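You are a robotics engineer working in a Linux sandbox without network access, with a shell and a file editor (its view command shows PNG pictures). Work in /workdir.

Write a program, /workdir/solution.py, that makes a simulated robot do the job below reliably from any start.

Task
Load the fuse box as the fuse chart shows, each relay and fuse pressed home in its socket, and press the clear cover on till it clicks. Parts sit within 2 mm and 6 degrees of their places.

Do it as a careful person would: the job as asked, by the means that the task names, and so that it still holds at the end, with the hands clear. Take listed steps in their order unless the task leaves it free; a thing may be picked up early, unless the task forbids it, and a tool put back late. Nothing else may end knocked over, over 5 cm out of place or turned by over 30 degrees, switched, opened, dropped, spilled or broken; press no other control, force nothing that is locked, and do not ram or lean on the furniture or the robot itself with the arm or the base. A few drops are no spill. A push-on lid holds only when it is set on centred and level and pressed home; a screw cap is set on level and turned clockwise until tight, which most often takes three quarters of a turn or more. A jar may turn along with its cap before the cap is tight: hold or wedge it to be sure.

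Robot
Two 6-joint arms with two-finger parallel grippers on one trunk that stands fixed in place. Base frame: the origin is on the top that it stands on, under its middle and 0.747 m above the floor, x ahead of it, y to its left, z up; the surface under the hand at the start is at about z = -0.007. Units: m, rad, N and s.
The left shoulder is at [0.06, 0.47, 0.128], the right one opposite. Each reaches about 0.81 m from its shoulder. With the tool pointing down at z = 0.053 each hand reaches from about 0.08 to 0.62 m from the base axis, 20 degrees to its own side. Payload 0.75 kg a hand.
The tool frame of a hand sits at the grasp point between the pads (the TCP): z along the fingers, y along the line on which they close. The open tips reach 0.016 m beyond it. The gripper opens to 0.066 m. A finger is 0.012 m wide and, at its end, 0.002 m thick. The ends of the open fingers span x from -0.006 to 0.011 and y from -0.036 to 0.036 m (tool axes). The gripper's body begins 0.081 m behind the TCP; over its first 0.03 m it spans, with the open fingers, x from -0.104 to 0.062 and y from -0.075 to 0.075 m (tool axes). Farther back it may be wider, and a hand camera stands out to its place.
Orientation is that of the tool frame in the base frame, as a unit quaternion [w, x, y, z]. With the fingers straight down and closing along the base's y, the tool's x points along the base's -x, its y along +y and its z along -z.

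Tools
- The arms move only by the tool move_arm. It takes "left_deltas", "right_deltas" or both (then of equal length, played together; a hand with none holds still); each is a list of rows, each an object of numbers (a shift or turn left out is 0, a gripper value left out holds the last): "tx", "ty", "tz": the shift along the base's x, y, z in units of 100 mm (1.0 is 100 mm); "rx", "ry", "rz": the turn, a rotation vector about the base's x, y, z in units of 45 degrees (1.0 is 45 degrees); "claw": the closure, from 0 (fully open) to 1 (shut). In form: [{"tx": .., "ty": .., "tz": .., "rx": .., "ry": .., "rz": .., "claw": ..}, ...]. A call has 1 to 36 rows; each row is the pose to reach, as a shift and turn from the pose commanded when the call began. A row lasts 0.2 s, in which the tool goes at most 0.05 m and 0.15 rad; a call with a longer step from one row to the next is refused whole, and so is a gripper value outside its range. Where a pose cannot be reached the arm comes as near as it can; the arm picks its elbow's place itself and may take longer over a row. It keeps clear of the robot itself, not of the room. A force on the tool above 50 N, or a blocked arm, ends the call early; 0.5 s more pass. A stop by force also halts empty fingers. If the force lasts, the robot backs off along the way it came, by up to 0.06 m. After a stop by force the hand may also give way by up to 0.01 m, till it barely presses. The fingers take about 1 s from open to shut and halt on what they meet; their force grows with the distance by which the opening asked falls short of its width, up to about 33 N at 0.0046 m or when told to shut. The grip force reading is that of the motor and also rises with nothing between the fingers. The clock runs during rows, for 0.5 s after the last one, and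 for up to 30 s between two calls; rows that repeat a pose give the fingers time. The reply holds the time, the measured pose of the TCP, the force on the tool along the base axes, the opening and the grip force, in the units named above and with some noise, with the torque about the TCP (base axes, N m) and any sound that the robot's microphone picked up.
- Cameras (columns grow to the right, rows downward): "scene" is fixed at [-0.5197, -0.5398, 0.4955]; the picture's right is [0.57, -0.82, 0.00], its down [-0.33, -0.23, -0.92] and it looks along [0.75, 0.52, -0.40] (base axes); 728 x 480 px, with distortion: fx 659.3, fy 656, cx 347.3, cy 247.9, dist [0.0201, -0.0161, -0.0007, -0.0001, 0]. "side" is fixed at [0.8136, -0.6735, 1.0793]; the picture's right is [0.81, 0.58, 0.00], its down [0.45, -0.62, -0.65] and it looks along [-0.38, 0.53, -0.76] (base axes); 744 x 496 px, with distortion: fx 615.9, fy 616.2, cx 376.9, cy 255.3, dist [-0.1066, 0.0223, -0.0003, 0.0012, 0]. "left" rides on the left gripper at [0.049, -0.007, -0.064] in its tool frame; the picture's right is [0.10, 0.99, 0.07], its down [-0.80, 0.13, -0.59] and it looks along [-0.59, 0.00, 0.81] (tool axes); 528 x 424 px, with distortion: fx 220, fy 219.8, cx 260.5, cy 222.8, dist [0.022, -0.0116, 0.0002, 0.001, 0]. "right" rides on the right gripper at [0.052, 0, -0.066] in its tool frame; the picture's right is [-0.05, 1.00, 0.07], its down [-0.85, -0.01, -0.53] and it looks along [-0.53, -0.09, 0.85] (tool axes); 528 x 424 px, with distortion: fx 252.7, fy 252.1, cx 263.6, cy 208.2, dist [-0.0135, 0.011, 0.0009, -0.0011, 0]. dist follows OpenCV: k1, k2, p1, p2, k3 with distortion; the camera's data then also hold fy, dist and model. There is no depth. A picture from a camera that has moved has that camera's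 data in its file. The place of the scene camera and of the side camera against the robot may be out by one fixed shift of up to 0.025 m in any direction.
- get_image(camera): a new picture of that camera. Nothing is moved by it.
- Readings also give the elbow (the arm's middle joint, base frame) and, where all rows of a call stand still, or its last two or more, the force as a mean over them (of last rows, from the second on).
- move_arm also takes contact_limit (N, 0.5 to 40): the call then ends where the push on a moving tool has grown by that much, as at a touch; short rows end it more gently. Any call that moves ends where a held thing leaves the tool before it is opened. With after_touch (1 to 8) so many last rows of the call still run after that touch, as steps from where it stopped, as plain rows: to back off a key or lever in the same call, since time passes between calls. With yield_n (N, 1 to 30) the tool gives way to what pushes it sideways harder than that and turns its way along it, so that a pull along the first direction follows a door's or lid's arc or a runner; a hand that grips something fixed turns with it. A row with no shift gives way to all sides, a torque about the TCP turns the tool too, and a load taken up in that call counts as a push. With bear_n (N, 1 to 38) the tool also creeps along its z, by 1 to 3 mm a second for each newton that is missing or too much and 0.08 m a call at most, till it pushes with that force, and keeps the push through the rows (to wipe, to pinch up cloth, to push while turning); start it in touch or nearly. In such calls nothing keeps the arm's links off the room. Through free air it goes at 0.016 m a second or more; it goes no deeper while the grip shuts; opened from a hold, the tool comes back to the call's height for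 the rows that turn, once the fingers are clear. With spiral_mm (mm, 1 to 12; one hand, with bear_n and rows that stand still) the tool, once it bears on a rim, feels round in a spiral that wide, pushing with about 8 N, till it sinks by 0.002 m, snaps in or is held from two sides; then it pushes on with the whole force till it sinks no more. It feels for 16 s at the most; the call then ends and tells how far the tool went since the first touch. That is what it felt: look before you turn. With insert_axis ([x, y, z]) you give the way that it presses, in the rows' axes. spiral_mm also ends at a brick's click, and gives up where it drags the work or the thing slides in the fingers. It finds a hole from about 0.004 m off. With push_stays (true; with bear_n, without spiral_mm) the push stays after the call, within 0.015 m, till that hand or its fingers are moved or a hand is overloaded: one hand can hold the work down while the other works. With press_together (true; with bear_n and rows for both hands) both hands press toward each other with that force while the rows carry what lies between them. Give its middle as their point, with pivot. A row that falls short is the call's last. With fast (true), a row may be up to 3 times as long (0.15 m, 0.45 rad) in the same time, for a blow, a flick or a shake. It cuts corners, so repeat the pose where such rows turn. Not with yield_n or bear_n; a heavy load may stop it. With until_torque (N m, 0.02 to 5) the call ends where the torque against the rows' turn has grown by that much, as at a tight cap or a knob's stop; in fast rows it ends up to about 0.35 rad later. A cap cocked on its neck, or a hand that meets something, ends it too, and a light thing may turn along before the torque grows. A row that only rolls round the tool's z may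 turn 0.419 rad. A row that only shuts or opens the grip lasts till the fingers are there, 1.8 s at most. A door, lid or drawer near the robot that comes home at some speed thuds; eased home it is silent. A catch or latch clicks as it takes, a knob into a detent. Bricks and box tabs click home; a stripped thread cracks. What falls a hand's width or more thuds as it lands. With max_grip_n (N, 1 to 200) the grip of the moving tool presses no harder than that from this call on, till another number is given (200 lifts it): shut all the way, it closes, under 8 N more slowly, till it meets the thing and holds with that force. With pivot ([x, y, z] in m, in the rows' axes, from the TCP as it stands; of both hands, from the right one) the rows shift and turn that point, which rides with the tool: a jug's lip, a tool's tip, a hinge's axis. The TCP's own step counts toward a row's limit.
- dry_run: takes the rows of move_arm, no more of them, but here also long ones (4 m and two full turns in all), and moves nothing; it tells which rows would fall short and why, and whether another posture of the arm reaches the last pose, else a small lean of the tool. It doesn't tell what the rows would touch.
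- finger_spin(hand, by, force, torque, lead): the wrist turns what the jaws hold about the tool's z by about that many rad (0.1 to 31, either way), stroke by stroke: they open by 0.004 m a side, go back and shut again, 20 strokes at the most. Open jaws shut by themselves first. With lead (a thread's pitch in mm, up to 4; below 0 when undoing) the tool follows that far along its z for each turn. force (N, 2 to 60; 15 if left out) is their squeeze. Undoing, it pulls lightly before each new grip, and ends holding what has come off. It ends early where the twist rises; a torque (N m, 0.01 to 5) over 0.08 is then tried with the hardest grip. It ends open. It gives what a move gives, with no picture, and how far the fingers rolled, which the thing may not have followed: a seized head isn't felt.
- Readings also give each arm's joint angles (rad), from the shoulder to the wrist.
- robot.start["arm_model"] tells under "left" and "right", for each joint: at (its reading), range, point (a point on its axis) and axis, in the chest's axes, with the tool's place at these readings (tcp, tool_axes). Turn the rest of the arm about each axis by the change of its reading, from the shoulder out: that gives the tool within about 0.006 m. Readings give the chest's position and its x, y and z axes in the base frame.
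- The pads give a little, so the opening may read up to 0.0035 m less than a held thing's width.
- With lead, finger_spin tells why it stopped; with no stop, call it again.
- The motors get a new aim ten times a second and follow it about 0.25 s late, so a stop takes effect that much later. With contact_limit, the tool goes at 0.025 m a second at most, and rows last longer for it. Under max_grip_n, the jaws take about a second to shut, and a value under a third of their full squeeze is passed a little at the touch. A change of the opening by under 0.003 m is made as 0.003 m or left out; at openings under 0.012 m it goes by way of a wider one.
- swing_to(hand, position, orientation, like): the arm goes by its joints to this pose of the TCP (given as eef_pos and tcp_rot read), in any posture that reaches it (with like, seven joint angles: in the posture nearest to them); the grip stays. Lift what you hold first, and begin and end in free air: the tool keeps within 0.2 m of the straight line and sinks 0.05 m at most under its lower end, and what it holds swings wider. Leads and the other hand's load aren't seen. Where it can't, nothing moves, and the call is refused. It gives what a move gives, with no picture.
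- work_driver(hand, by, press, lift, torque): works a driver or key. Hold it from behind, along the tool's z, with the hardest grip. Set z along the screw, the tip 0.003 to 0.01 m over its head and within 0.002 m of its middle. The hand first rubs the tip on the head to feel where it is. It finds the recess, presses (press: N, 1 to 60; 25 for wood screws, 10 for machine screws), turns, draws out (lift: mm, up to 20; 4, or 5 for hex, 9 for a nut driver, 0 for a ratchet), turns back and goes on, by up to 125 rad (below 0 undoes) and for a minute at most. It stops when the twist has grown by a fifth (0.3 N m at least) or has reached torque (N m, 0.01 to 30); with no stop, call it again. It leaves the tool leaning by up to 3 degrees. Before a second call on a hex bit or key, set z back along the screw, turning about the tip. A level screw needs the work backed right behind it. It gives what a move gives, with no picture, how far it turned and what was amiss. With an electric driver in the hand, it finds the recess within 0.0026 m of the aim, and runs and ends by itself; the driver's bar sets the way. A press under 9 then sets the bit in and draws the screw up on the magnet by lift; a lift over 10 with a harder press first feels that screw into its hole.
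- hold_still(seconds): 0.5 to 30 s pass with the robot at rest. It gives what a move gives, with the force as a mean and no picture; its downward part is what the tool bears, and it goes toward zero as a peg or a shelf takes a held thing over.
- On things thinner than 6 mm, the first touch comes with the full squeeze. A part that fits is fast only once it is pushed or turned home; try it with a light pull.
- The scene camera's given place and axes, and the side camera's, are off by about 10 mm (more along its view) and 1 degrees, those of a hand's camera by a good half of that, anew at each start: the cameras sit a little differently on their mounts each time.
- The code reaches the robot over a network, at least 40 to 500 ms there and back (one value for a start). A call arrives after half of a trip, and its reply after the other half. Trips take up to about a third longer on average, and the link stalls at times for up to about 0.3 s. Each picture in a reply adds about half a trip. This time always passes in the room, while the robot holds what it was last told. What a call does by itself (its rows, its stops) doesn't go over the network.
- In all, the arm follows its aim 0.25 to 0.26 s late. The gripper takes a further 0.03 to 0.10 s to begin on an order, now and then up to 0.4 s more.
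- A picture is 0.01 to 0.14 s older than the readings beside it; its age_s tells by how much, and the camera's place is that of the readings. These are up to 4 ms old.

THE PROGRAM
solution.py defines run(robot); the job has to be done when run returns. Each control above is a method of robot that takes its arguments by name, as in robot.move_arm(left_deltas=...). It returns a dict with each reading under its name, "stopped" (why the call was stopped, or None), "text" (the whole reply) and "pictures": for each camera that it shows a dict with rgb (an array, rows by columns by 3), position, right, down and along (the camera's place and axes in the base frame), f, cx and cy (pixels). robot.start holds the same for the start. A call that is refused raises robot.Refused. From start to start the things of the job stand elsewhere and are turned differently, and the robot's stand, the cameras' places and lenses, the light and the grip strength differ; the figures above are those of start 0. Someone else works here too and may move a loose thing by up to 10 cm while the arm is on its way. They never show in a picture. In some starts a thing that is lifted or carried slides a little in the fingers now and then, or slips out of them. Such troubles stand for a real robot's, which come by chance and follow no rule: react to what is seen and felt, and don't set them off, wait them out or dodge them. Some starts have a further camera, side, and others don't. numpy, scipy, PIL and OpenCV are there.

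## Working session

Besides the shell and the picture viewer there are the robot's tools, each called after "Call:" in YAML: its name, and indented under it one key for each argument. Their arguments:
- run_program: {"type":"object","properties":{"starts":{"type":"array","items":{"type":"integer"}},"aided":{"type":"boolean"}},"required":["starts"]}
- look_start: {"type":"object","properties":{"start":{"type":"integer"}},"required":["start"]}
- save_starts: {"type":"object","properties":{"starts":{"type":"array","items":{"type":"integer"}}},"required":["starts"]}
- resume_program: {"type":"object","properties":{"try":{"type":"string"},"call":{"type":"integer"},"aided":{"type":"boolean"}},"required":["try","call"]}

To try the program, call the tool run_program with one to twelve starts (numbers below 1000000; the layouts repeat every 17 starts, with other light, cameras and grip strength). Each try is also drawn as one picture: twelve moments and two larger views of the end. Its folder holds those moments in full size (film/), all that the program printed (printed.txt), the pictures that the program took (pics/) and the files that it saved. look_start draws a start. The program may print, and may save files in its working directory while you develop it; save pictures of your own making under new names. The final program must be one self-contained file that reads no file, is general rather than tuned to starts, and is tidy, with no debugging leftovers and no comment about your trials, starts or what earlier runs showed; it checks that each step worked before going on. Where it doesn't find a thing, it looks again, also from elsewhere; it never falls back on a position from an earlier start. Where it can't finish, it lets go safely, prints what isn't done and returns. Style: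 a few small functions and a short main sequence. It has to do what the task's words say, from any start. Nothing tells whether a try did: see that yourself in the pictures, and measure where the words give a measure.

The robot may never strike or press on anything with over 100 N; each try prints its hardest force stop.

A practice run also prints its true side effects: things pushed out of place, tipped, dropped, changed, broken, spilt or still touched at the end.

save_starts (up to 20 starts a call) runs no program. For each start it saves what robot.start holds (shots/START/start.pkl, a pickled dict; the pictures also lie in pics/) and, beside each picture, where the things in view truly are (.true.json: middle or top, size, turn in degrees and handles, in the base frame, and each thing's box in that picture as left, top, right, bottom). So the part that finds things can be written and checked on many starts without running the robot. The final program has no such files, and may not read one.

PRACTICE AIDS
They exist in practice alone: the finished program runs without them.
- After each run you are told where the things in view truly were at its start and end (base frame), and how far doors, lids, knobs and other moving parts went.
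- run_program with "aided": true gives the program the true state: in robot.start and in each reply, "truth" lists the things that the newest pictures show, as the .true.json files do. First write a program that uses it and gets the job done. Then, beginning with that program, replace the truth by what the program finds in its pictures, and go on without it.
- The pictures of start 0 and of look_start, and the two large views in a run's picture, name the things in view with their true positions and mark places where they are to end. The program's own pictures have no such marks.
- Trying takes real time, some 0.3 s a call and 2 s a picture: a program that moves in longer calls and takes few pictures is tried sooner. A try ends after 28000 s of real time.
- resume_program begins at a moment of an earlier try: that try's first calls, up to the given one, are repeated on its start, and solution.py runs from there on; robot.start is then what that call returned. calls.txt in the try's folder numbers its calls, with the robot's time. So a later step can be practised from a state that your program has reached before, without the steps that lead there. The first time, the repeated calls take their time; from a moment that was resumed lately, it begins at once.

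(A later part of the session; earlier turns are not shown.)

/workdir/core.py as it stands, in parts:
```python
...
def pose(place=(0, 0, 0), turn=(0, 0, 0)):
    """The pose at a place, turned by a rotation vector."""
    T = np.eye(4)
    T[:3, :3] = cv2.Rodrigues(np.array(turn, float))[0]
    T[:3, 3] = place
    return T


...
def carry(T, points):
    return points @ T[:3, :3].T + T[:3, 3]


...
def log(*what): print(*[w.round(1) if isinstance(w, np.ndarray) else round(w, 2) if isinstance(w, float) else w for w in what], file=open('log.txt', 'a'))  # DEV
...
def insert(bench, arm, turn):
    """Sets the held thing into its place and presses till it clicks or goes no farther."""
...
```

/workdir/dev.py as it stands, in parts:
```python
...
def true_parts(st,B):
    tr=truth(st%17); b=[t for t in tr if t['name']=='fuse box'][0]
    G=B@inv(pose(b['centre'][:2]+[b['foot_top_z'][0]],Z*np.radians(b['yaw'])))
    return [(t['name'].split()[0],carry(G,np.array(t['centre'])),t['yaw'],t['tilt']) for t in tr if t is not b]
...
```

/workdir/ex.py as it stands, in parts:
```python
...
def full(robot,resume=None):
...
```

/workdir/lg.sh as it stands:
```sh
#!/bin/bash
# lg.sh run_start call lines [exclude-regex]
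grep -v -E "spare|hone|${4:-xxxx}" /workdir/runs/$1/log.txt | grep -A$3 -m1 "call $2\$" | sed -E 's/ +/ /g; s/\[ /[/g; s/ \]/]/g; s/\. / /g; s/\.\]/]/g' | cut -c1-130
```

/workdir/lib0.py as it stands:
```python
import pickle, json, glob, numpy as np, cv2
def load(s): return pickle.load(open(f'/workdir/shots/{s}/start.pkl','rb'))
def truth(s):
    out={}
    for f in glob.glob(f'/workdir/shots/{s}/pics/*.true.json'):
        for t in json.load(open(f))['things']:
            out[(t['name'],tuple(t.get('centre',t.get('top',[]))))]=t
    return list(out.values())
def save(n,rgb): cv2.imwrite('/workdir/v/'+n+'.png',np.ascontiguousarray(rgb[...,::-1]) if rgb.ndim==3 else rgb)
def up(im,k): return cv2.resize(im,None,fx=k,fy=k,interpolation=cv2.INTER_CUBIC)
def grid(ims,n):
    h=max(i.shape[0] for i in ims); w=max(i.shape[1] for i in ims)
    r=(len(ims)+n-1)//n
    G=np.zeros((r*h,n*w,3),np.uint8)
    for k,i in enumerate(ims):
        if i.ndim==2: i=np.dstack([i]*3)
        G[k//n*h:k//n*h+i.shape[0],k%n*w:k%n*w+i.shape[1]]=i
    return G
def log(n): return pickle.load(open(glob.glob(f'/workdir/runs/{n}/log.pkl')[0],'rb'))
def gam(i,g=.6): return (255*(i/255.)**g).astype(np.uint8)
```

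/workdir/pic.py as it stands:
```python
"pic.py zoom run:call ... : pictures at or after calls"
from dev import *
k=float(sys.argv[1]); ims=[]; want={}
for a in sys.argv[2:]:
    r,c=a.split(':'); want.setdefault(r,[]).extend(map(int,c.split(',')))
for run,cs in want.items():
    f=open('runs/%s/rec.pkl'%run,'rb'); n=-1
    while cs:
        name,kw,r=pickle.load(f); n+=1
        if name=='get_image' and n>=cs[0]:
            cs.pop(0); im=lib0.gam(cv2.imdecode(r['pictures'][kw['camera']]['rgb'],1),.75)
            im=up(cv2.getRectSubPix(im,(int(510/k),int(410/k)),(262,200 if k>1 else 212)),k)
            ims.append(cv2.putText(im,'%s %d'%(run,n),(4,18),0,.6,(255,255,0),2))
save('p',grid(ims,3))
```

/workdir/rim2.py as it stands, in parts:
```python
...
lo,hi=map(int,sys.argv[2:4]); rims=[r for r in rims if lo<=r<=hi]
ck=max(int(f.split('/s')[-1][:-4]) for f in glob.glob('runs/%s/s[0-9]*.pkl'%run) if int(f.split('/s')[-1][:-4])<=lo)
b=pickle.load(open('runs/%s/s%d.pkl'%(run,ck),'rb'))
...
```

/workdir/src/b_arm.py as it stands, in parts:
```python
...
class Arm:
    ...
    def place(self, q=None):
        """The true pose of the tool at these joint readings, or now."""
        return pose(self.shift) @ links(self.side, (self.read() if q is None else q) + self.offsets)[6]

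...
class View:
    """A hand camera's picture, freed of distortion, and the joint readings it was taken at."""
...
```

```bash
cd /workdir && cat > att.py <<'EOF'
"att.py run: insertion attempts"
import sys,glob,re,numpy as np
num=lambda s:[float(x) for x in re.findall(r'-?\d+\.?\d*',s)]
S={}
for d in sorted(glob.glob('/workdir/runs/%s*'%sys.argv[1])):
    A=[]; cur=None
    for l in open(d+'/log.txt'):
        m=re.match(r'(\w.*?) ([\d.]+) call (\d+)',l)
        if m: nm,call=m[1],m[3]; mode='P'
        if l.startswith('  over'): mode='i'
        if l.startswith('  push'):
            v=num(l)
            if v[0]==0: A.append([nm,call,mode,[]])
            A[-1][3].append((int(v[0]),-v[3],round(v[6]),'snap' in l))
    for nm,call,mode,P in A:
        k=nm.split()[-2] if nm!='cover' else nm
        if P[-1][3]:
            if mode=='i': S.setdefault(k,[]).append([P[0][1],P[1][1] if len(P)>2 else np.nan,P[-1][1],P[-2][2]])
        elif len(P)>2: print(d[-7:],nm,call,mode,[(a,b,c) for a,b,c,_ in P])
for k,v in S.items(): print(k,len(v),'depth at 0,10,snap; force before: min',np.nanmin(v,0),'med',np.nanmedian(v,0),'max',np.nanmax(v,0))
EOF
python att.py 019
```

```text
_start0 yellow small fuse 1118 i [(0, 0.3, 8), (10, 1.8, 16), (22, 2.0, 18), (32, 7.6, 29), (40, 11.2, 45)]
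_start0 yellow small fuse 1161 P [(0, 3.4, 5), (10, 3.4, 12), (22, 3.6, 25), (32, 4.1, 30), (40, 3.5, 26)]
start10 yellow large fuse 814 i [(0, 1.0, 8), (10, 1.3, 14), (22, 1.0, 14)]
start10 blue large fuse 1473 i [(0, 1.7, 7), (10, 7.5, 8), (22, 8.9, 31), (32, 9.0, 39)]
start10 red large fuse 1759 i [(0, 1.1, 6), (10, 1.2, 13), (22, 1.5, 16), (32, 1.4, 33), (40, 1.1, 34)]
start10 red large fuse 2223 i [(0, -0.5, 8), (10, 1.4, 15), (22, 0.9, 18)]
start10 tan small fuse 2739 i [(0, 1.2, 8), (10, 1.2, 15), (22, 1.5, 19), (32, 1.6, 35), (40, 1.7, 29)]
start12 grey micro relay 178 i [(0, 3.8, 10), (10, 3.8, 16), (22, 3.5, 20), (32, 16.9, 26), (40, 17.1, 37)]
start12 green large fuse 686 i [(0, 5.9, 5), (10, 11.4, 8), (22, 14.7, 18), (32, 14.8, 36)]
start12 blue small fuse 2029 i [(0, 1.1, 6), (10, 1.3, 6), (22, 1.6, 24), (32, 2.3, 34), (40, 2.5, 30)]
start12 yellow small fuse 2278 i [(0, -0.9, 10), (10, 4.3, 5), (22, 11.4, 17), (32, 12.9, 34), (40, 12.9, 44)]
start14 orange large fuse 326 i [(0, 1.7, 7), (10, 1.7, 18), (22, 2.1, 27), (32, 2.8, 28), (40, 3.0, 42)]
start14 yellow large fuse 672 i [(0, 1.9, 6), (10, 1.8, 14), (22, 2.2, 17), (32, 1.8, 35), (40, 2.4, 43)]
start16 red small fuse 529 i [(0, 5.7, 3), (10, 6.8, 13), (22, 7.1, 16), (32, 9.6, 29), (40, 9.8, 30)]
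start16 yellow small fuse 777 i [(0, 6.4, 3), (10, 6.8, 15), (22, 6.9, 29), (32, 6.8, 26), (40, 7.3, 40)]
_start7 orange large fuse 1440 i [(0, 0.8, 6), (10, 1.3, 16), (22, 1.3, 30), (32, 1.4, 28), (40, 1.6, 43)]
_start7 green large fuse 1853 i [(0, 1.6, 6), (10, 5.7, 12), (22, 8.1, 22), (32, 9.2, 37), (40, 9.1, 39)]
_start7 green small fuse 2061 i [(0, 1.1, 9), (10, 1.2, 17), (22, 1.2, 28), (32, 3.3, 35), (40, 3.6, 43)]
_start7 blue small fuse 2585 i [(0, 1.7, 6), (10, 1.6, 14), (22, 2.6, 25), (32, 8.8, 28), (40, 16.7, 32)]
_start7 blue small fuse 2642 P [(0, 2.2, 8), (10, 2.3, 18), (22, 2.8, 25), (32, 3.1, 34), (40, 3.3, 41)]
_start7 tan small fuse 2679 i [(0, 1.9, 7), (10, 2.5, 15), (22, 8.6, 26), (32, 11.9, 31), (40, 12.3, 42)]
_start7 yellow small fuse 2789 i [(0, 3.7, 5), (10, 9.6, 10), (22, 10.9, 29), (32, 12.6, 36), (40, 15.2, 41)]
_start7 red small fuse 2968 i [(0, 3.4, 6), (10, 4.4, 15), (22, 6.5, 28), (32, 21.3, 26), (40, 22.1, 45)]
power 17 depth at 0,10,snap; force before: min [ 0.5  2.4  9.8 10. ] med [ 1.8  5.5 11.7 16. ] max [ 4.   7.4 14.2 28. ]
micro 11 depth at 0,10,snap; force before: min [ 0.2  1.2  8.9 14. ] med [ 1.7  4.  11.8 21. ] max [ 4.5  7.1 15.1 28. ]
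large 18 depth at 0,10,snap; force before: min [ 0.3  5.8 11.8  6. ] med [ 2.9   6.85 12.95 12.  ] max [ 5.4  9.6 17.7 33. ]
small 14 depth at 0,10,snap; force before: min [ 0.2  1.3  4.9 10. ] med [ 0.95  1.6   7.4  16.5 ] max [ 3.   4.2  9.4 28. ]
cover 3 depth at 0,10,snap; force before: min [4.  5.1 5.7 6. ] med [ 4.8  5.2  6.2 22. ] max [ 5.   5.3  7.  22. ]
```

```bash
cd /workdir && ./lg.sh 019_start7 2679 19 push; ./lg.sh 019_start7 2789 14 push;  ./lg.sh 019_start12 686 16 push; ./lg.sh 019_start12 178 15 push; ./lg.sh 019_start16 777 15 push
```

```text
tan small fuse 3418.1 call 2679
 grip right axis 0 cost -0.37 -0.33 lean 34.55 B 11.0
 examine 0.87 [0.2 -3.7 0.2] [-1.7 99.9 -3.6] z -0.45
 grip right axis 0 cost -1.3 -0.33 lean 37.1 B 11.0
 hover 0.64 0.76 [-0.2 0 -0.1] [1.6 0.3 -0.1]
 down [1.9 -0.8 0.9] [2.8 0.1 8.8]
 width -1.17 30.9
 hold 0.52 [0.1 -0.3 -0.2] [-0 -0.1 -0] | true [-1 -1 -1] tilt 90/92
 hold 0.57 [0 -0.5 -0.1] [-1 -0.1 -0.1] | true [0 -1 -1] tilt 2/0
 box [0.2 0.4 0.8] -0.05 0.65 247
 hold 0.61 [-0.1 -0.2 0.2] [-0.9 -0.1 0.1] | true [0 0 -1] tilt 2/0
 box [0.1 0.1 0.6] 0.02 0.64 492
 over [0.9 -0.1 4] [0 -0.2 -0.1] | box [0 1 -1]
 box [3 1.6 0.1] 0.09 0.67 1047
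 inspect tan small fuse 0.31 0.59 [0.2 -0.6 0.5]
yellow small fuse 3485.3 call 2719
dry 11 right hand would fall short: row 10, 11 (row 10: the arm would meet the robot's body; short by 0.037 m and 0.0 rad; no clea
dry 12 right hand would fall short: row 11, 12 (row 11: the arm would meet the robot's body; short by 0.044 m and 0.0 rad; no clea
dry 11 right hand would fall short: row 10, 11 (row 10: the arm would meet the robot's body; short by 0.027 m and 0.0 rad; no clea
dry 11 right hand would fall short: row 10, 11 (row 10: the arm would meet the robot's body; short by 0.02 m and 0.0 rad; no clear
yellow small fuse 3541.2 call 2789
 grip right axis 0 cost -0.27 -0.33 lean 34.72 B 11.0
 examine 0.83 [-0.3 -0 -1.3] [1 99.8 -6.3] z -0.72
 grip right axis 0 cost -1.21 -0.33 lean 38.64 B 11.0
 hover 0.54 0.55 [-0.1 0.4 0.2] [0.6 0.7 0.7]
 down [0.8 0.5 0.5] [2.8 -2.9 7.1]
 width -1.17 31.0
 hold 0.5 [0 -1.5 -2.3] [-0.6 -0.1 -0.1] SLID | true [0 0 1] tilt 90/94
 hold 0.56 [-0.2 -1.9 -0.5] [-0.6 -0.2 -0.1] | true [-1 -1 1] tilt 5/0
 box [0 1 1] 0.24 0.67 253
 hold 0.45 [-0 -0.6 1.2] [0.8 -0.1 0] | true [-1 -1 2] tilt 5/0
 box [0.1 -0.1 1.1] -0.05 0.61 482
 over [0.9 0.8 2.8] [0.1 -0.1 0.2] | box [0 0 -1]
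 box [1.5 0.6 0.5] 0.08 0.67 985
 inspect yellow small fuse 0.61 0.68 [0.1 0.1 0.1]
green large fuse 1101.9 call 686
 grip left axis 0 cost 2.65 -0.23 lean 18.89 B 11.0
 examine 0.41 [2.4 8.4 -10.6] [1.9 94.5 -32.8] z 24.67
 examine 0.35 [1.3 8.4 -10.8] [4 94.2 -33.2] z 24.47
 examine 0.5 [0.2 -6.8 -21.6] [-1.6 29.4 95.6] z 27.51
 grip left axis 0 cost -1.52 -0.23 lean 17.91 B 11.0
 hover 0.53 0.11 [-0.3 0.5 -0.4] [0.2 0.1 -2.1]
 down [0.3 0.8 0.2] [4.4 -4.4 -2.7]
 width -1.22 20.8
 hold 0.44 [0 0 -1.2] [-1.2 0 0.1] | true [2 1 1] tilt 17/17
 hold 0.45 [0 -0.6 -3.6] [-1.6 0 0] SLID | true [1 0 0] tilt 1/0
 box [0.9 -1.1 0.5] -0.55 0.75 323
 hold 0.54 [0 -0 -0.1] [-0.1 0 -0] | true [1 1 4] tilt 2/0
 box [-0.2 0.1 0.3] -0.01 0.72 631
 over [-0.2 0.5 3.4] [0.3 0 0.2] | box [1 0 0]
 STOP stopped in row 9 (left hand): the force on the tool passed its limit at 51 N (the readings are from after the stop); the com
 TROUBLE the left arm stopped: stopped in row 9 (left hand): the force on the tool passed its limit at 51 N (the readings are from
grey micro relay 286.1 call 178
 grip left axis 0 cost -0.14 -0.33 lean 35.05 B 11.0
 examine 0.8 [0.8 -1.2 0.6] [0.2 100 -1.6] z -0.72
 grip left axis 0 cost -1.14 -0.33 lean 35.93 B 11.0
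 hover 0.57 0.26 [0.1 -0.9 -0.6] [-0.3 0.1 -0.5]
 down [-0.2 0.4 0.4] [-9.2 8.1 7.4]
 width -0.91 21.1
 hold 0.48 [0 -2.1 -3.3] [-0.2 -0 -0.1] SLID | true [0 1 2] tilt 90/90
 hold 0.36 [0.2 -0.5 -0.6] [0.3 0.3 0] | true [1 2 4] tilt 1/0
 box [-2.1 1.5 0.3] 0.91 0.77 413
 hold 0.49 [-0.3 0.5 1.1] [-0.7 -0.3 0] | true [1 2 3] tilt 0/1
 box [-0.1 -0.1 0.4] -0.05 0.77 853
 over [-0.5 0.2 2.8] [-0.2 0.2 -0.1] | box [0 0 0]
 box [-1.6 4 0.3] 0.94 0.71 953
 inspect grey micro relay 0.29 0.13 [0.5 -0.6 4.7]
grey micro relay 336.1 call 208
yellow small fuse 1235.6 call 777
 grip right axis 0 cost -0.05 -0.33 lean 34.75 B 11.0
 examine 0.92 [0.3 -0.2 0.1] [-3.9 99.9 -3.7] z -0.98
 grip right axis 0 cost -0.91 -0.33 lean 37.17 B 11.0
 hover 0.53 0.63 [-0.2 0.6 0.5] [-0.6 0.7 -0]
 down [1.3 -0.3 0.8] [0.1 -1.5 7.8]
 width -1.04 23.7
 hold 0.43 [-0.1 -0.4 -1.8] [-0.1 0 -0] | true [0 1 1] tilt 89/91
 hold 0.52 [-0.1 -0.6 -2.1] [-0.8 -0 -0.1] SLID | true [-1 1 -1] tilt 2/0
 box [-0.1 -1.1 0.3] 0.2 0.73 162
 hold 0.52 [-0 -1.9 -3.9] [0.4 -0.1 -0.1] SLID | true [0 0 2] tilt 1/1
 box [-0 0 0.2] -0.01 0.75 324
 over [-0.3 -0.5 1.9] [-0.2 0.2 -0.1] | box [0 0 0]
 box [0.2 0.3 0.3] 0.31 0.65 664
 inspect yellow small fuse 0.46 -0.59 [0.1 -0 4.7]
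yellow small fuse 1292.5 call 813
```

```bash
cd /workdir && cat > tr.py <<'EOF'
"tr.py run a:b ... : truth of parts over the box (box frame, against nearest socket) at pictures in call ranges"
from dev import *
run=sys.argv[1]; rs=[tuple(map(int,a.split(':'))) for a in sys.argv[2:]]
import glob
b=pickle.load(open(glob.glob('runs/%s/s[0-9]*.pkl'%run)[0],'rb'))
f=open('runs/%s/rec.pkl'%run,'rb'); n=-1; last=None
while n<max(r[1] for r in rs):
    try: name,kw,r=pickle.load(f); n+=1
    except Exception: break
    if name=='start': n=kw.get('n',0)
    if any(a<=n<=c for a,c in rs) and name=='get_image':
        bx=[t for t in r['truth'] if t['name']=='fuse box']
        if not bx: continue
        B=pose(bx[0]['centre'][:2]+[bx[0]['foot_top_z'][0]],Z*np.radians(bx[0]['yaw'])); o=[]
        for t in r['truth']:
            P=[p for p in b.parts if t['name'].startswith(p.kind)]
            if not P: continue
            d,i=min((((carry(inv(B@p.socket),np.array(t['centre']))-Z*(p.size[2]-p.blade)/2),b.parts.index(p)) for p in P),key=lambda e:norm(e[0]))
            if norm(d)<.04 and (norm(d)>.0019 or t['tilt']>3): o.append('%s%d %s t%d y%d'%(P[0].kind,i,(d*1e3).round().astype(int),t['tilt'],(t['yaw']-bx[0]['yaw']+90)%180-90))
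        print(n,'box tilt',bx[0]['tilt'],*o)
EOF
python tr.py 019_start7 2600:2660 2700:2720 2805:2830 2985:3010; python tr.py 019_start16 795:812 545:565; python tr.py 019_start12 192:208; python pic.py 1.6 019_start7:2612,2713,2821 019_start16:808,560 019_start12:203
```

```text
2600 box tilt 0 large7 [-12 -25 -10] t68 y-22 small11 [-2 -2  5] t16 y0
2602 box tilt 0 large7 [-12 -25 -10] t68 y-22 small11 [-2 -2  5] t16 y0
2604 box tilt 0 large7 [-12 -25 -10] t68 y-22 small11 [-2 -2  5] t16 y0 small12 [-2  4 16] t1 y0
2612 box tilt 0 large7 [-11 -25  -9] t73 y-19 small11 [-2 -2  5] t17 y0 small12 [ 1  4 16] t1 y0
2614 box tilt 0 large7 [-12 -25  -6] t88 y-18 small11 [-2 -2  5] t17 y0 small12 [-1 -2 15] t0 y0
2622 box tilt 0 large7 [-13 -25  -6] t90 y-15 small11 [-2 -2  5] t18 y0 small12 [ 0 -1 15] t1 y0
2624 box tilt 0 large7 [-14 -24  -6] t88 y-14 small11 [-2 -2  5] t18 y0 small12 [-5  2 15] t1 y0
2638 box tilt 0 large7 [  1 -21 -10] t66 y0 small11 [-1 -3  5] t20 y0 small12 [ 0 -1  3] t8 y0
2640 box tilt 0 large7 [  1 -21 -10] t66 y0 small11 [-1 -3  5] t20 y0 small12 [ 0 -1  3] t8 y0
2642 box tilt 0 large7 [  1 -21 -10] t66 y0 small11 [-1 -3  5] t20 y0 small12 [ 0 -1  3] t8 y0
2656 box tilt 0 large7 [  2 -22 -11] t66 y0 small11 [-1 -4  5] t21 y0 small12 [ 1 -2  3] t7 y0
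2658 box tilt 0 large7 [  2 -22 -11] t66 y0 small11 [-1 -4  5] t21 y0 small12 [ 1 -2  3] t7 y0
2660 box tilt 0 large7 [  2 -22 -11] t66 y0 small11 [-1 -4  5] t21 y0 small12 [ 1 -2  3] t7 y0
2701 box tilt 0 large7 [  2 -22 -11] t66 y0 small11 [-1 -4  5] t21 y0 small12 [ 1 -2  3] t7 y0 small13 [ 0  1 11] t2 y1
2715 box tilt 0 large7 [  1 -22 -11] t66 y-1 small11 [-2 -3  5] t22 y0 small12 [0 0 3] t7 y-1 small13 [ 0 -2  2] t17 y0
2717 box tilt 0 large7 [  1 -22 -11] t66 y-1 small11 [-2 -3  5] t22 y0 small12 [0 0 3] t7 y-1 small13 [ 0 -2  2] t17 y0
2719 box tilt 0 large7 [  1 -22 -11] t66 y-1 small11 [-2 -3  5] t22 y0 small12 [0 0 3] t7 y-1 small13 [ 0 -2  2] t17 y0
2805 box tilt 0 large7 [  1 -22 -11] t66 y-1 small11 [-2 -3  5] t22 y0 small12 [0 0 3] t7 y-1 small13 [ 0 -2  2] t17 y0
2807 box tilt 0 large7 [  1 -22 -11] t66 y-1 small11 [-2 -3  5] t22 y0 small12 [0 0 3] t7 y-1 small13 [ 0 -2  2] t17 y0
2809 box tilt 0 large7 [  1 -22 -11] t66 y-1 small11 [-2 -3  5] t22 y0 small12 [0 0 3] t7 y-1 small14 [-1  0 14] t5 y0 small13 [ 0 -2  2] t17 y0
2823 box tilt 0 large7 [  1 -21 -11] t66 y0 small11 [-2 -3  5] t22 y0 small12 [0 0 3] t6 y0 small13 [ 0 -1  2] t16 y0
2825 box tilt 0 large7 [  1 -21 -11] t66 y0 small11 [-2 -3  5] t22 y0 small12 [0 0 3] t6 y0 small13 [ 0 -1  2] t16 y0
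2827 box tilt 0 large7 [  1 -21 -11] t66 y0 small11 [-2 -3  5] t22 y0 small12 [0 0 3] t6 y0 small13 [ 0 -1  2] t16 y0
2985 box tilt 0 large7 [  1 -21 -11] t66 y0 small11 [-2 -3  5] t22 y0 small12 [0 0 3] t6 y0 small13 [ 0 -1  2] t16 y0
2987 box tilt 0 large7 [  1 -21 -11] t66 y0 small15 [ 0  0 35] t1 y0 small11 [-2 -3  5] t22 y0 small12 [0 0 3] t6 y0 small13 [ 0 -1  2] t16 y0
2989 box tilt 0 large7 [  1 -21 -11] t66 y0 small15 [-2  0 10] t1 y0 small11 [-2 -3  5] t23 y0 small12 [0 0 3] t6 y0 small13 [ 0 -1  2] t16 y0
3000 box tilt 0 large7 [  1 -22 -11] t66 y0 small15 [  0 -10  -5] t114 y0 small11 [-2 -4  5] t23 y0 small12 [ 0 -1  3] t6 y0 small13 [ 0 -2  2] t16 y0
3002 box tilt 0 large7 [  1 -22 -11] t66 y0 small15 [  0 -10  -5] t114 y0 small11 [-2 -4  5] t23 y0 small12 [ 0 -1  3] t6 y0 small13 [ 0 -2  2] t16 y0
3004 box tilt 0 large7 [  1 -22 -11] t66 y0 small15 [  0 -10  -5] t114 y0 small11 [-2 -4  5] t23 y0 small12 [ 0 -1  3] t6 y0 small13 [ 0 -2  2] t16 y0
3008 box tilt 0 large7 [  1 -22 -11] t66 y0 small15 [  0 -10  -5] t114 y0 small11 [-2 -4  5] t23 y0 small12 [ 0 -1  3] t6 y0 small13 [ 0 -2  2] t16 y0
3010 box tilt 0 large7 [  1 -22 -11] t66 y0 small15 [  0 -10  -5] t114 y0 small11 [-2 -4  5] t23 y0 small12 [ 0 -1  3] t6 y0 small13 [ 0 -2  2] t16 y0
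545 box tilt 0
547 box tilt 0 small10 [-1 -3 15] t2 y0
562 box tilt 0 small10 [1 0 2] t1 y0
564 box tilt 0 small10 [1 0 2] t1 y0
796 box tilt 0
798 box tilt 0 small14 [-1 -1 13] t1 y-2
809 box tilt 0 small14 [  0 -17  -9] t90 y8
811 box tilt 0 small14 [  0 -17  -9] t90 y8
192 box tilt 0
194 box tilt 0 micro3 [ 0  2 17] t0 y0
204 box tilt 0 micro3 [ 4  1 11] t0 y-2
206 box tilt 0 micro3 [ 4  1 11] t0 y-2
208 box tilt 0 micro3 [ 4  1 11] t0 y-2
```

View /workdir/v/p.png

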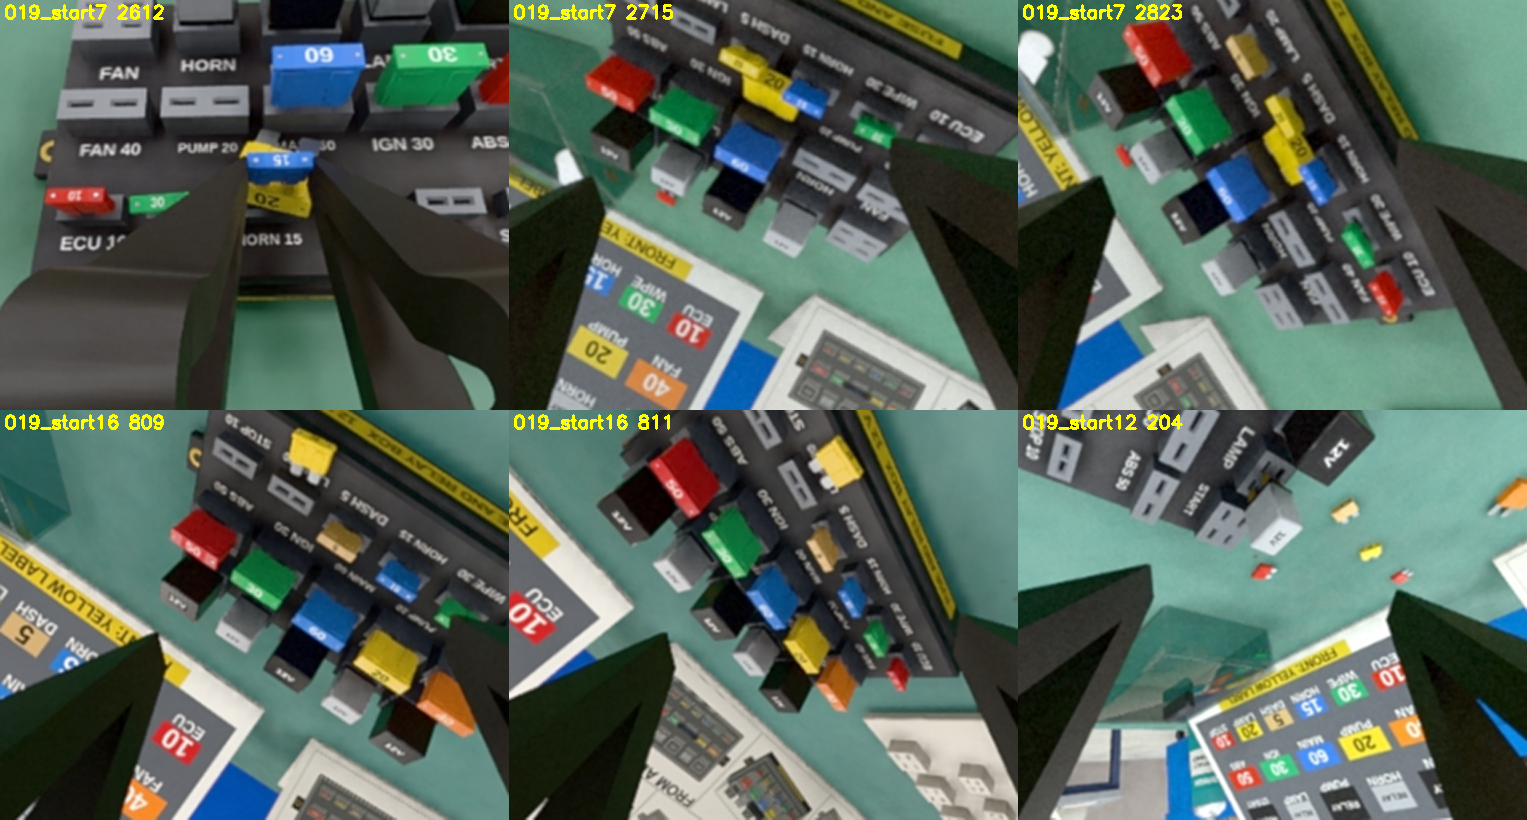

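```bash
cd /workdir && mkdir -p old && cp core.py old/core019.py && cat > replay019.py <<'EOF'
"replays a recorded run through the old code and saves the views of each step"
import sys,os; sys.path.insert(0,'/workdir/old'); import importlib.util
sp=importlib.util.spec_from_file_location('core','/workdir/old/core019.py'); core=importlib.util.module_from_spec(sp); sys.modules['core']=core; sp.loader.exec_module(core)
sys.path.insert(0,'/workdir')
import ex; from ex import *
run=sys.argv[1]; os.makedirs('/tmp/rp/'+run,exist_ok=True); os.chdir('/tmp/rp/'+run)
class Play:
    class Refused(Exception): pass
    def __init__(s): s.f=open('/workdir/runs/%s/rec.pkl'%run,'rb'); s.n=-1; s.truth=s.time=s.G=None; s.start=s.next('start')
    def next(s,want):
        name,kw,r=pickle.load(s.f); s.n+=1; assert name==want,(s.n,name,want)
        if not isinstance(r,dict): raise s.Refused(r)
        for p in r['pictures'].values(): p['rgb']=cv2.imdecode(p['rgb'],1)
        s.time=r.get('time',s.time); s.truth=r.get('truth',s.truth); return r
    def __getattr__(s,name): return lambda **kw: s.next(name)
R=Play(); out=open('data.pkl','wb')
def dump(tag,views,shape,T):
    a=views[0].arm
    pickle.dump(dict(tag=tag,n=R.n,arm=a.name,views=[{k:(cv2.imencode('.png',x)[1] if k=='rgb' else x) for k,x in v.__dict__.items() if k not in('arm','labels')} for v in views],name=shape.name,socket=shape.socket,T=T,prior=shape.T,held=a.held,truth=R.truth,G=R.G,box=BB[0].box.T,seated=[p.seated for p in BB[0].parts]),out); out.flush()
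BB=[]; core.snap=dump; ex.Rec=lambda r:r; ex.keep=lambda b: BB.append(b)
full(R)
EOF
export OMP_NUM_THREADS=1; (for s in 0 16 12; do python replay019.py 019_start$s; done > /tmp/rp1.txt 2>&1 &) ; (for s in 7 14 10; do python replay019.py 019_start$s; done > /tmp/rp2.txt 2>&1 &) ; python - <<'EOF'
import sys,glob,re,numpy as np
num=lambda s:[float(x) for x in re.findall(r'-?\d+\.?\d*',s)]
S={}
for d in sorted(glob.glob('/workdir/runs/01[6-9]*')):
    A=[]
    for l in open(d+'/log.txt'):
        m=re.match(r'(\w.*?) ([\d.]+) call (\d+)',l)
        if m: nm,call=m[1],m[3]; mode='P'
        if l.startswith('  over'): mode='i'
        if l.startswith('  push'):
            v=num(l)
            if v[0]==0: A.append([nm,call,mode,[]])
            A[-1][3].append((int(v[0]),-v[3],round(v[6]),'snap' in l))
    for nm,call,mode,P in A:
        if P[-1][3] and mode=='i' and nm!='cover': S.setdefault(nm.split()[-2],[]).append(' '.join('%.1f(%d)'%(P[-1][1]-p[1],p[2]) for p in P[:-1]))
for k in ('small','micro'): print(k,' | '.join(S[k]))
EOF
```

```text
Traceback (most recent call last):
  File "<stdin>", line 6, in <module>
FileNotFoundError: [Errno 2] No such file or directory: '/workdir/runs/017_start10/log.txt'
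```

```bash
cd /workdir && python - <<'EOF'
import sys,glob,re,numpy as np
num=lambda s:[float(x) for x in re.findall(r'-?\d+\.?\d*',s)]
S={}
for d in sorted(glob.glob('/workdir/runs/019*')):
    A=[]
    for l in open(d+'/log.txt'):
        m=re.match(r'(\w.*?) ([\d.]+) call (\d+)',l)
        if m: nm,call=m[1],m[3]; mode='P'
        if l.startswith('  over'): mode='i'
        if l.startswith('  push'):
            v=num(l)
            if v[0]==0: A.append([nm,call,mode,[]])
            A[-1][3].append((int(v[0]),-v[3],round(v[6]),'snap' in l))
    for nm,call,mode,P in A:
        if P[-1][3] and mode=='i' and nm!='cover': S.setdefault(nm.split()[-2],[]).append(d[-2:]+': '+' '.join('%.1f(%d)'%(P[-1][1]-p[1],p[2]) for p in P[:-1]))
for k in ('small','micro'): print(k,' | '.join(S[k]))
EOF
cat /tmp/rp1.txt /tmp/rp2.txt
```

```text
small t0: 8.4(9) 8.0(10) 5.3(24) | t0: 6.2(9) 5.5(18) 4.0(26) | t0: 4.8(9) 4.2(16) | t0: 4.4(6) 4.2(16) | 10: 7.1(7) 6.3(14) 6.3(14) 3.6(27) | 10: 6.9(7) 5.7(12) 3.8(20) | 12: 7.2(7) 4.8(12) | 12: 4.6(11) | 16: 6.6(6) 5.0(13) 4.3(16) | 16: 7.1(6) 5.7(13) 5.6(17) | 16: 5.8(7) 4.6(13) 4.2(28) | 16: 5.8(6) 5.7(10) | 16: 6.7(7) 6.0(17) 4.3(28) | t7: 6.4(6) 5.6(12)
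micro t0: 9.4(7) 6.4(12) 4.6(22) | t0: 7.4(7) 4.9(15) 3.3(26) 3.3(26) | 10: 10.1(2) 7.8(8) 4.3(24) | 10: 10.7(4) 8.0(8) 4.4(20) | 12: 13.2(8) 9.7(14) 8.5(21) | 14: 10.1(6) 9.6(15) 4.5(22) | 14: 9.8(7) 6.6(15) 4.1(28) | 16: 8.8(6) 8.5(14) | 16: 9.7(5) 9.6(14) | t7: 10.4(6) 10.1(14) 4.5(21) | t7: 9.1(7) 5.4(12) 5.4(17)
```

```bash
cd /workdir && ./lg.sh 019_start0 833 36 'hover|down|width'; ./lg.sh 019_start10 2438 20 'hover|down|width'; cat /tmp/rp?.txt; ls -la /tmp/rp/*/data.pkl; python -c "
from dev import *
print(truth(7)[:4])"
```

```text
tan small fuse 1515.4 call 833
 grip right axis 0 cost -0.61 -0.33 lean 28.78 B 11.0
 examine 0.82 [-0 -0.1 -0.5] [2.1 99.8 -6.6] z -0.34
 grip right axis 0 cost -1.58 -0.33 lean 38.81 B 11.0
 hold 0.54 [-0.1 -0 -0.7] [-0.8 -0 -0.1] | true [-2 0 0] tilt 90/94
 rest [276.6 -360.6 13.6]
tan small fuse 1556.1 call 859
 grip right axis 0 cost 1.18 0.33 lean 35.62 A 11.0
 examine 0.55 [1.4 -2.9 -17.4] [-2.5 -10.3 99.4] z 2.12
 examine 0.86 [3.2 -7.4 -13.5] [1.7 99.7 -7.2] z -0.18
 grip right axis 0 cost 1.2 -0.4 lean 1.3 B 11.0
 hold 0.71 [-0 0.7 0] [-0 -0 0] | true [-3 0 0] tilt 90/94
 rest [279.5 -368.8 10.8]
tan small fuse 1591.2 call 883
 grip right axis 0 cost 2.16 -0.4 lean 0.56 B 11.0
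 examine 0.79 [-0.9 -0.7 -0.5] [2.4 100 -0.2] z -0.77
 grip right axis 0 cost 1.21 -0.4 lean 1.38 B 11.0
 hold 0.73 [-0.2 0.3 -0] [-0.1 0 0] | true [-3 0 -1] tilt 90/90
 rest [279.4 -368.4 11.3]
tan small fuse 1627.1 call 906
 grip right axis 0 cost 2.14 -0.4 lean 0.09 B 11.0
 examine 0.83 [-0 -0.1 0.3] [1.7 100 -1.4] z -0.37
 grip right axis 0 cost 1.19 -0.4 lean 1.27 B 11.0
 hold 0.72 [-0.2 0.1 -0.4] [0.1 0 -0] | true [-2 0 -1] tilt 90/91
 rest [279.1 -367.6 11]
tan small fuse 1660.9 call 927
 grip right axis 0 cost 2.15 -0.4 lean 0.31 B 11.0
 examine 0.82 [-0.3 -0.4 0] [0.8 100 -1.5] z -0.65
 grip right axis 0 cost 1.16 -0.4 lean 0.98 B 11.0
 hold 0.73 [-0.2 -0.1 -0.1] [-0.2 0.1 0] | true [-3 1 -1] tilt 90/91
 rest [279.4 -368.3 11.1]
tan small fuse 1694.5 call 948
 grip right axis 0 cost 2.15 -0.4 lean 0.26 B 11.0
 examine 0.81 [0.2 0.2 -0.6] [1.8 100 -1] z -0.97
 grip right axis 0 cost 1.2 -0.4 lean 1.18 B 11.0
 hold 0.75 [-0.2 0.1 -0.3] [-0.4 0.1 0] | true [-3 0 -1] tilt 90/91
 rest [279.4 -368.2 11.4]
blue small fuse 3445.3 call 2438
 grip right axis 0 cost 2.59 -0.39 lean 8.85 B 11.0
 examine 0.85 [0.2 -0.3 0.2] [1.3 99.9 -4.6] z -0.11
 grip right axis 0 cost 1.16 -0.4 lean 2.73 B 11.0
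 hold 0.81 [0.3 -1.4 -0.5] [-0.1 -0.2 -0] | true [0 -1 -3] tilt 90/93
 rest [276.9 -280.6 15.3]
blue small fuse 3475.1 call 2459
 grip right axis 0 cost -0.3 -0.26 lean 49.72 B 11.0
 examine 0.89 [0.1 0.3 -0.5] [0.8 99.9 -4.6] z -0.18
 grip right axis 0 cost 1.24 -0.4 lean 2.7 B 11.0
 hold 0.79 [0.2 -1.5 -0.8] [-0 -0.1 0] | true [0 0 -2] tilt 90/93
 rest [276.5 -280.6 15.6]
blue small fuse 3499.6 call 2478
 grip right axis 0 cost -0.3 -0.26 lean 49.98 B 11.0
 examine 0.81 [-0.3 0.4 -0.1] [2.3 99.8 -6.7] z -0.11
 grip right axis 0 cost 1.29 -0.4 lean 4.05 B 11.0
 hold 0.8 [0.1 -0.6 -0.5] [-0.5 -0.1 -0] | true [0 0 -2] tilt 90/94
 rest [275.7 -280.8 16.2]
blue small fuse 3523.9 call 2497
 grip right axis 0 cost -0.3 -0.26 lean 49.78 B 11.0
 examine 0.86 [0.2 0.2 0.1] [1.1 99.8 -5.4] z -0.06
-rw-r--r-- 1 agent agent 0 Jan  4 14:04 /tmp/rp/019_start0/data.pkl
-rw-r--r-- 1 agent agent 0 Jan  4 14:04 /tmp/rp/019_start7/data.pkl
[{'name': 'fuse box', 'centre': [0.307, 0.024, 0.021], 'size': [0.242, 0.137, 0.043], 'yaw': -84.0, 'tilt': 0, 'foot_top_z': [0.0, 0.042], 'box': [77, -23, 282, 137]}, {'name': 'power relay', 'centre': [0.248, 0.441, 0.01], 'size': [0.027, 0.021, 0.037], 'yaw': 55.0, 'tilt': 90, 'foot_top_z': [0.0, 0.021], 'box': [520, -18, 535, 12]}, {'name': 'micro relay', 'centre': [0.459, 0.063, 0.007], 'size': [0.022, 0.015, 0.036], 'yaw': 122.0, 'tilt': 90, 'foot_top_z': [0.0, 0.015], 'box': [222, 159, 244, 183]}, {'name': 'power relay', 'centre': [0.153, 0.346, 0.01], 'size': [0.027, 0.021, 0.037], 'yaw': -64.0, 'tilt': 90, 'foot_top_z': [0.0, 0.021]}]
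```

```bash
cd /workdir && sleep 500; cat /tmp/rp?.txt; ls -la /tmp/rp/*/data.pkl; for f in /tmp/rp/*/log.txt; do grep call $f | tail -1; done
```

```text
calibration rms 0.14 23
roll [ 0.2 -0.1 -0.1] 4.5
roll [ 0.2 -0.2 -0.4] -2.1
Traceback (most recent call last):
  File "/workdir/replay019.py", line 21, in <module>
    full(R)
    ~~~~^^^
  File "/workdir/ex.py", line 48, in full
    try: bring_home(b,p,load_part)
         ~~~~~~~~~~^^^^^^^^^^^^^^^
  File "/workdir/old/core019.py", line 1401, in bring_home
    (press if thing.seated else load)(bench, thing)
    ~~~~~~~~~~~~~~~~~~~~~~~~~~~~~~~~~^^^^^^^^^^^^^^
  File "/workdir/old/core019.py", line 1376, in load_part
    grasp(bench, part, arm, grip, opening)
    ~~~~~^^^^^^^^^^^^^^^^^^^^^^^^^^^^^^^^^
  File "/workdir/old/core019.py", line 1263, in grasp
    arm.hone(hover @ T, (1, 1, 3))
    ~~~~~~~~^^^^^^^^^^^^^^^^^^^^^^
  File "/workdir/old/core019.py", line 213, in hone
    self.glide(T)
    ~~~~~~~~~~^^^
  File "/workdir/old/core019.py", line 206, in glide
    self.play(goals + [goals[-1] - push * jacobian(self.side, path[-1], 0.012 * Z)[2] / STIFFNESS], pace)
    ~~~~~~~~~^^^^^^^^^^^^^^^^^^^^^^^^^^^^^^^^^^^^^^^^^^^^^^^^^^^^^^^^^^^^^^^^^^^^^^^^^^^^^^^^^^^^^^^^^^^^
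  File "/workdir/old/core019.py", line 186, in play
    self.reply = self.robot.move_arm(**self.rows(now, width))
                 ~~~~~~~~~~~~~~~~~~~^^^^^^^^^^^^^^^^^^^^^^^^^
  File "/workdir/replay019.py", line 15, in <lambda>
    def __getattr__(s,name): return lambda **kw: s.next(name)
                                                 ~~~~~~^^^^^^
  File "/workdir/replay019.py", line 11, in next
    name,kw,r=pickle.load(s.f); s.n+=1; assert name==want,(s.n,name,want)
                                               ^^^^^^^^^^
AssertionError: (1000, 'get_image', 'move_arm')
calibration rms 0.14 22
roll [-0.7  0.1  0.9] -1.3
roll [-0.3  0.1 -0.1] -0.4
the cover could not be brought home
not home: ['cover']
calibration rms 0.15 21
roll [ 0.  -0.2 -0.6] 2.3
roll [ 0.5  0.3 -0.7] -2.9
the black power relay could not be brought home
Traceback (most recent call last):
  File "/workdir/replay019.py", line 21, in <module>
    full(R)
    ~~~~^^^
  File "/workdir/ex.py", line 48, in full
    try: bring_home(b,p,load_part)
         ~~~~~~~~~~^^^^^^^^^^^^^^^
  File "/workdir/old/core019.py", line 1401, in bring_home
    (press if thing.seated else load)(bench, thing)
    ~~~~~~~~~~~~~~~~~~~~~~~~~~~~~~~~~^^^^^^^^^^^^^^
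  File "/workdir/old/core019.py", line 1381, in load_part
    insert(bench, arm, turn)
    ~~~~~~^^^^^^^^^^^^^^^^^^
  File "/workdir/old/core019.py", line 1331, in insert
    if bear_down(arm, tool_at(box @ pose(aside), thing.blade)):
       ~~~~~~~~~^^^^^^^^^^^^^^^^^^^^^^^^^^^^^^^^^^^^^^^^^^^^^^
  File "/workdir/old/core019.py", line 1303, in bear_down
    arm.glide(raised(T, -depth - 0.002), 0.2, push)
    ~~~~~~~~~^^^^^^^^^^^^^^^^^^^^^^^^^^^^^^^^^^^^^^
  File "/workdir/old/core019.py", line 206, in glide
    self.play(goals + [goals[-1] - push * jacobian(self.side, path[-1], 0.012 * Z)[2] / STIFFNESS], pace)
    ~~~~~~~~~^^^^^^^^^^^^^^^^^^^^^^^^^^^^^^^^^^^^^^^^^^^^^^^^^^^^^^^^^^^^^^^^^^^^^^^^^^^^^^^^^^^^^^^^^^^^
  File "/workdir/old/core019.py", line 186, in play
    self.reply = self.robot.move_arm(**self.rows(now, width))
                 ~~~~~~~~~~~~~~~~~~~^^^^^^^^^^^^^^^^^^^^^^^^^
  File "/workdir/replay019.py", line 15, in <lambda>
    def __getattr__(s,name): return lambda **kw: s.next(name)
                                                 ~~~~~~^^^^^^
  File "/workdir/replay019.py", line 11, in next
    name,kw,r=pickle.load(s.f); s.n+=1; assert name==want,(s.n,name,want)
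                                               ^^^^^^^^^^
AssertionError: (1396, 'get_image', 'move_arm')
calibration rms 0.16 24
roll [ 0.6 -0.  -1.7] -2.8
roll [-0.3  0.6 -0.4] 0.3
the green large fuse could not be brought home
the red large fuse could not be brought home
the red small fuse could not be brought home
Traceback (most recent call last):
  File "/workdir/replay019.py", line 21, in <module>
    full(R)
    ~~~~^^^
  File "/workdir/ex.py", line 48, in full
    try: bring_home(b,p,load_part)
         ~~~~~~~~~~^^^^^^^^^^^^^^^
  File "/workdir/old/core019.py", line 1401, in bring_home
    (press if thing.seated else load)(bench, thing)
    ~~~~~~~~~~~~~~~~~~~~~~~~~~~~~~~~~^^^^^^^^^^^^^^
  File "/workdir/old/core019.py", line 1376, in load_part
    grasp(bench, part, arm, grip, opening)
    ~~~~~^^^^^^^^^^^^^^^^^^^^^^^^^^^^^^^^^
  File "/workdir/old/core019.py", line 1263, in grasp
    arm.hone(hover @ T, (1, 1, 3))
    ~~~~~~~~^^^^^^^^^^^^^^^^^^^^^^
  File "/workdir/old/core019.py", line 213, in hone
    self.glide(T)
    ~~~~~~~~~~^^^
  File "/workdir/old/core019.py", line 206, in glide
    self.play(goals + [goals[-1] - push * jacobian(self.side, path[-1], 0.012 * Z)[2] / STIFFNESS], pace)
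    ~~~~~~~~~^^^^^^^^^^^^^^^^^^^^^^^^^^^^^^^^^^^^^^^^^^^^^^^^^^^^^^^^^^^^^^^^^^^^^^^^^^^^^^^^^^^^^^^^^^^^
  File "/workdir/old/core019.py", line 186, in play
    self.reply = self.robot.move_arm(**self.rows(now, width))
                 ~~~~~~~~~~~~~~~~~~~^^^^^^^^^^^^^^^^^^^^^^^^^
  File "/workdir/replay019.py", line 15, in <lambda>
    def __getattr__(s,name): return lambda **kw: s.next(name)
                                                 ~~~~~~^^^^^^
  File "/workdir/replay019.py", line 11, in next
    name,kw,r=pickle.load(s.f); s.n+=1; assert name==want,(s.n,name,want)
                                               ^^^^^^^^^^
AssertionError: (1748, 'get_image', 'move_arm')
calibration rms 0.16 26
roll [ 0.1 -0.1 -0. ] 0.8
roll [-0.3  0.2 -0.1] 1.9
the orange large fuse could not be brought home
the yellow large fuse could not be brought home
the red large fuse could not be brought home
the green small fuse could not be brought home
Traceback (most recent call last):
  File "/workdir/replay019.py", line 21, in <module>
    full(R)
    ~~~~^^^
  File "/workdir/ex.py", line 48, in full
    try: bring_home(b,p,load_part)
         ~~~~~~~~~~^^^^^^^^^^^^^^^
  File "/workdir/old/core019.py", line 1401, in bring_home
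    (press if thing.seated else load)(bench, thing)
    ~~~~~~~~~~~~~~~~~~~~~~~~~~~~~~~~~^^^^^^^^^^^^^^
  File "/workdir/old/core019.py", line 1376, in load_part
    grasp(bench, part, arm, grip, opening)
    ~~~~~^^^^^^^^^^^^^^^^^^^^^^^^^^^^^^^^^
  File "/workdir/old/core019.py", line 1260, in grasp
    bench.space().travel(arm, space.above(arm, raised(T, 0.01), finger_points(opening)), opening)
    ~~~~~~~~~~~~~~~~~~~~^^^^^^^^^^^^^^^^^^^^^^^^^^^^^^^^^^^^^^^^^^^^^^^^^^^^^^^^^^^^^^^^^^^^^^^^^
  File "/workdir/old/core019.py", line 538, in travel
    arm.play(goals + goals[-1:], width=width)
    ~~~~~~~~^^^^^^^^^^^^^^^^^^^^^^^^^^^^^^^^^
  File "/workdir/old/core019.py", line 186, in play
    self.reply = self.robot.move_arm(**self.rows(now, width))
                 ~~~~~~~~~~~~~~~~~~~^^^^^^^^^^^^^^^^^^^^^^^^^
  File "/workdir/replay019.py", line 15, in <lambda>
    def __getattr__(s,name): return lambda **kw: s.next(name)
                                                 ~~~~~~^^^^^^
  File "/workdir/replay019.py", line 11, in next
    name,kw,r=pickle.load(s.f); s.n+=1; assert name==want,(s.n,name,want)
                                               ^^^^^^^^^^
AssertionError: (2523, 'dry_run', 'move_arm')
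-rw-r--r-- 1 agent agent  57702370 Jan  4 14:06 /tmp/rp/019_start0/data.pkl
-rw-r--r-- 1 agent agent 152771851 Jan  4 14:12 /tmp/rp/019_start10/data.pkl
-rw-r--r-- 1 agent agent  21284070 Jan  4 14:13 /tmp/rp/019_start12/data.pkl
-rw-r--r-- 1 agent agent  98464166 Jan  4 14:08 /tmp/rp/019_start14/data.pkl
-rw-r--r-- 1 agent agent  61480925 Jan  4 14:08 /tmp/rp/019_start16/data.pkl
-rw-r--r-- 1 agent agent  66886476 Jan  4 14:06 /tmp/rp/019_start7/data.pkl
tan small fuse 1763.5 call 991
blue small fuse 3547.9 call 2516
green large fuse 1167.5 call 724
green small fuse 2995.5 call 1737
cover 1936.8 call 1255
orange large fuse 1523.6 call 1366
```

```bash
cd /workdir && cat > ds.py <<'EOF'
"data set of views from /tmp/rp"
from dev import *
import glob
def data(st,tags,decode=True,run='019'):
    d='019_start%d'%st if run=='019' else None
    f=open('/tmp/rp/%s/data.pkl'%d if d else 'runs/%s_start%d/data.pkl'%(run,st),'rb')
    b=pickle.load(open(min(glob.glob('/workdir/runs/%s_start%d/s[0-9]*.pkl'%(run,st)),key=lambda s:(len(s),s)),'rb')); A={a.name:a for a in b.arms}
    while True:
        try: e=pickle.load(f)
        except Exception: return
        if e['tag'] not in tags: continue
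        V=[]
        for d in e['views']:
            v=View.__new__(View); v.__dict__.update(d); v.arm=A[d.get('hand',e['arm'])]; v.labels=None
            if decode: v.rgb=cv2.imdecode(v.rgb,1)
            V.append(v)
        e['views']=V; e['bench']=b; e['arm']=A[e['arm']]
        e['thing']=p=[p for p in (*b.parts,b.cover) if np.allclose(p.socket,e['socket'])][0]; e['true']=None
        if isinstance(p,Part) and e['truth']:
            c=Z*(p.size[2]-p.blade)/2; ts=[t for t in e['truth'] if t['name'].startswith(p.kind)]
            if ts:
                t=min(ts,key=lambda t:norm(carry(e['G'],np.array(t['centre']))-carry(e['T'],c))); e['true']=carry(e['G'],np.array(t['centre'])); e['t']=t; e['c']=c
                if norm(e['true']-carry(e['T'],c))>.025: e['true']=None
        yield e
EOF
cat > /tmp/a.py <<'EOF'
from ds import *
for st in (0,7,10,12,14,16):
    last=None; out=[]; N={'lift':0,'carry':0,'down':0}
    for e in data(st,('hold','hover','rim'),False):
        if e['true'] is None: last=None; continue
        tool=e['arm'].place(e['views'][0].q)
        if e['tag']=='hold':
            e['p']=carry(inv(tool),e['true']); e['g']=-tool[2,:3]
            if last is not None and last['tag']=='hover':
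                d=e['p']-carry(e['held'],carry(inv(last['T']),last['true'])); k='lift'
            elif last is not None and last['tag']=='hold': d=e['p']-last['p']; k='carry' if norm(e['g']-last['g'])>.2 else 'down'
            else: k=None
            if k:
                N[k]+=1
                if norm(d)>.0028: out.append('%s %s %s'%(k,e['thing'].kind[:3],(e['held'][:3,:3].T@d*1e3).round().astype(int)))
        last=e
    print(st,N,'; '.join(out))
EOF
export OMP_NUM_THREADS=1; PYTHONPATH=. python /tmp/a.py
```

```text
Traceback (most recent call last):
  File "/tmp/a.py", line 1, in <module>
    from ds import *
  File "/workdir/ds.py", line 2, in <module>
    from dev import *
  File "/workdir/dev.py", line 3, in <module>
    from core import *
  File "/workdir/core.py", line 10, in <module>
    import cv2
ModuleNotFoundError: No module named 'cv2'
```

```bash
cd /workdir && cp /tmp/a.py a.py; export OMP_NUM_THREADS=1; python a.py
```

```text
0 {'lift': 30, 'carry': 13, 'down': 13} 
7 {'lift': 29, 'carry': 14, 'down': 14} lift pow [ 0  1 -8]; carry pow [ 4 -4  0]; carry mic [ 1 -2 -4]; carry lar [-3 -1 -2]; carry lar [-1 -1 -4]; carry lar [ 0 -3 -1]
10 {'lift': 52, 'carry': 30, 'down': 30} carry pow [-2  0  3]; carry pow [-3  1 -2]; carry lar [-2  1  3]; carry lar [-3  1  1]; carry lar [-3  0 -3]; carry sma [ 3 -2 -2]
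12 {'lift': 10, 'carry': 9, 'down': 9} carry pow [-2 -3 -2]
14 {'lift': 48, 'carry': 38, 'down': 12} carry sma [-2  2  0]
16 {'lift': 24, 'carry': 16, 'down': 16} 
```

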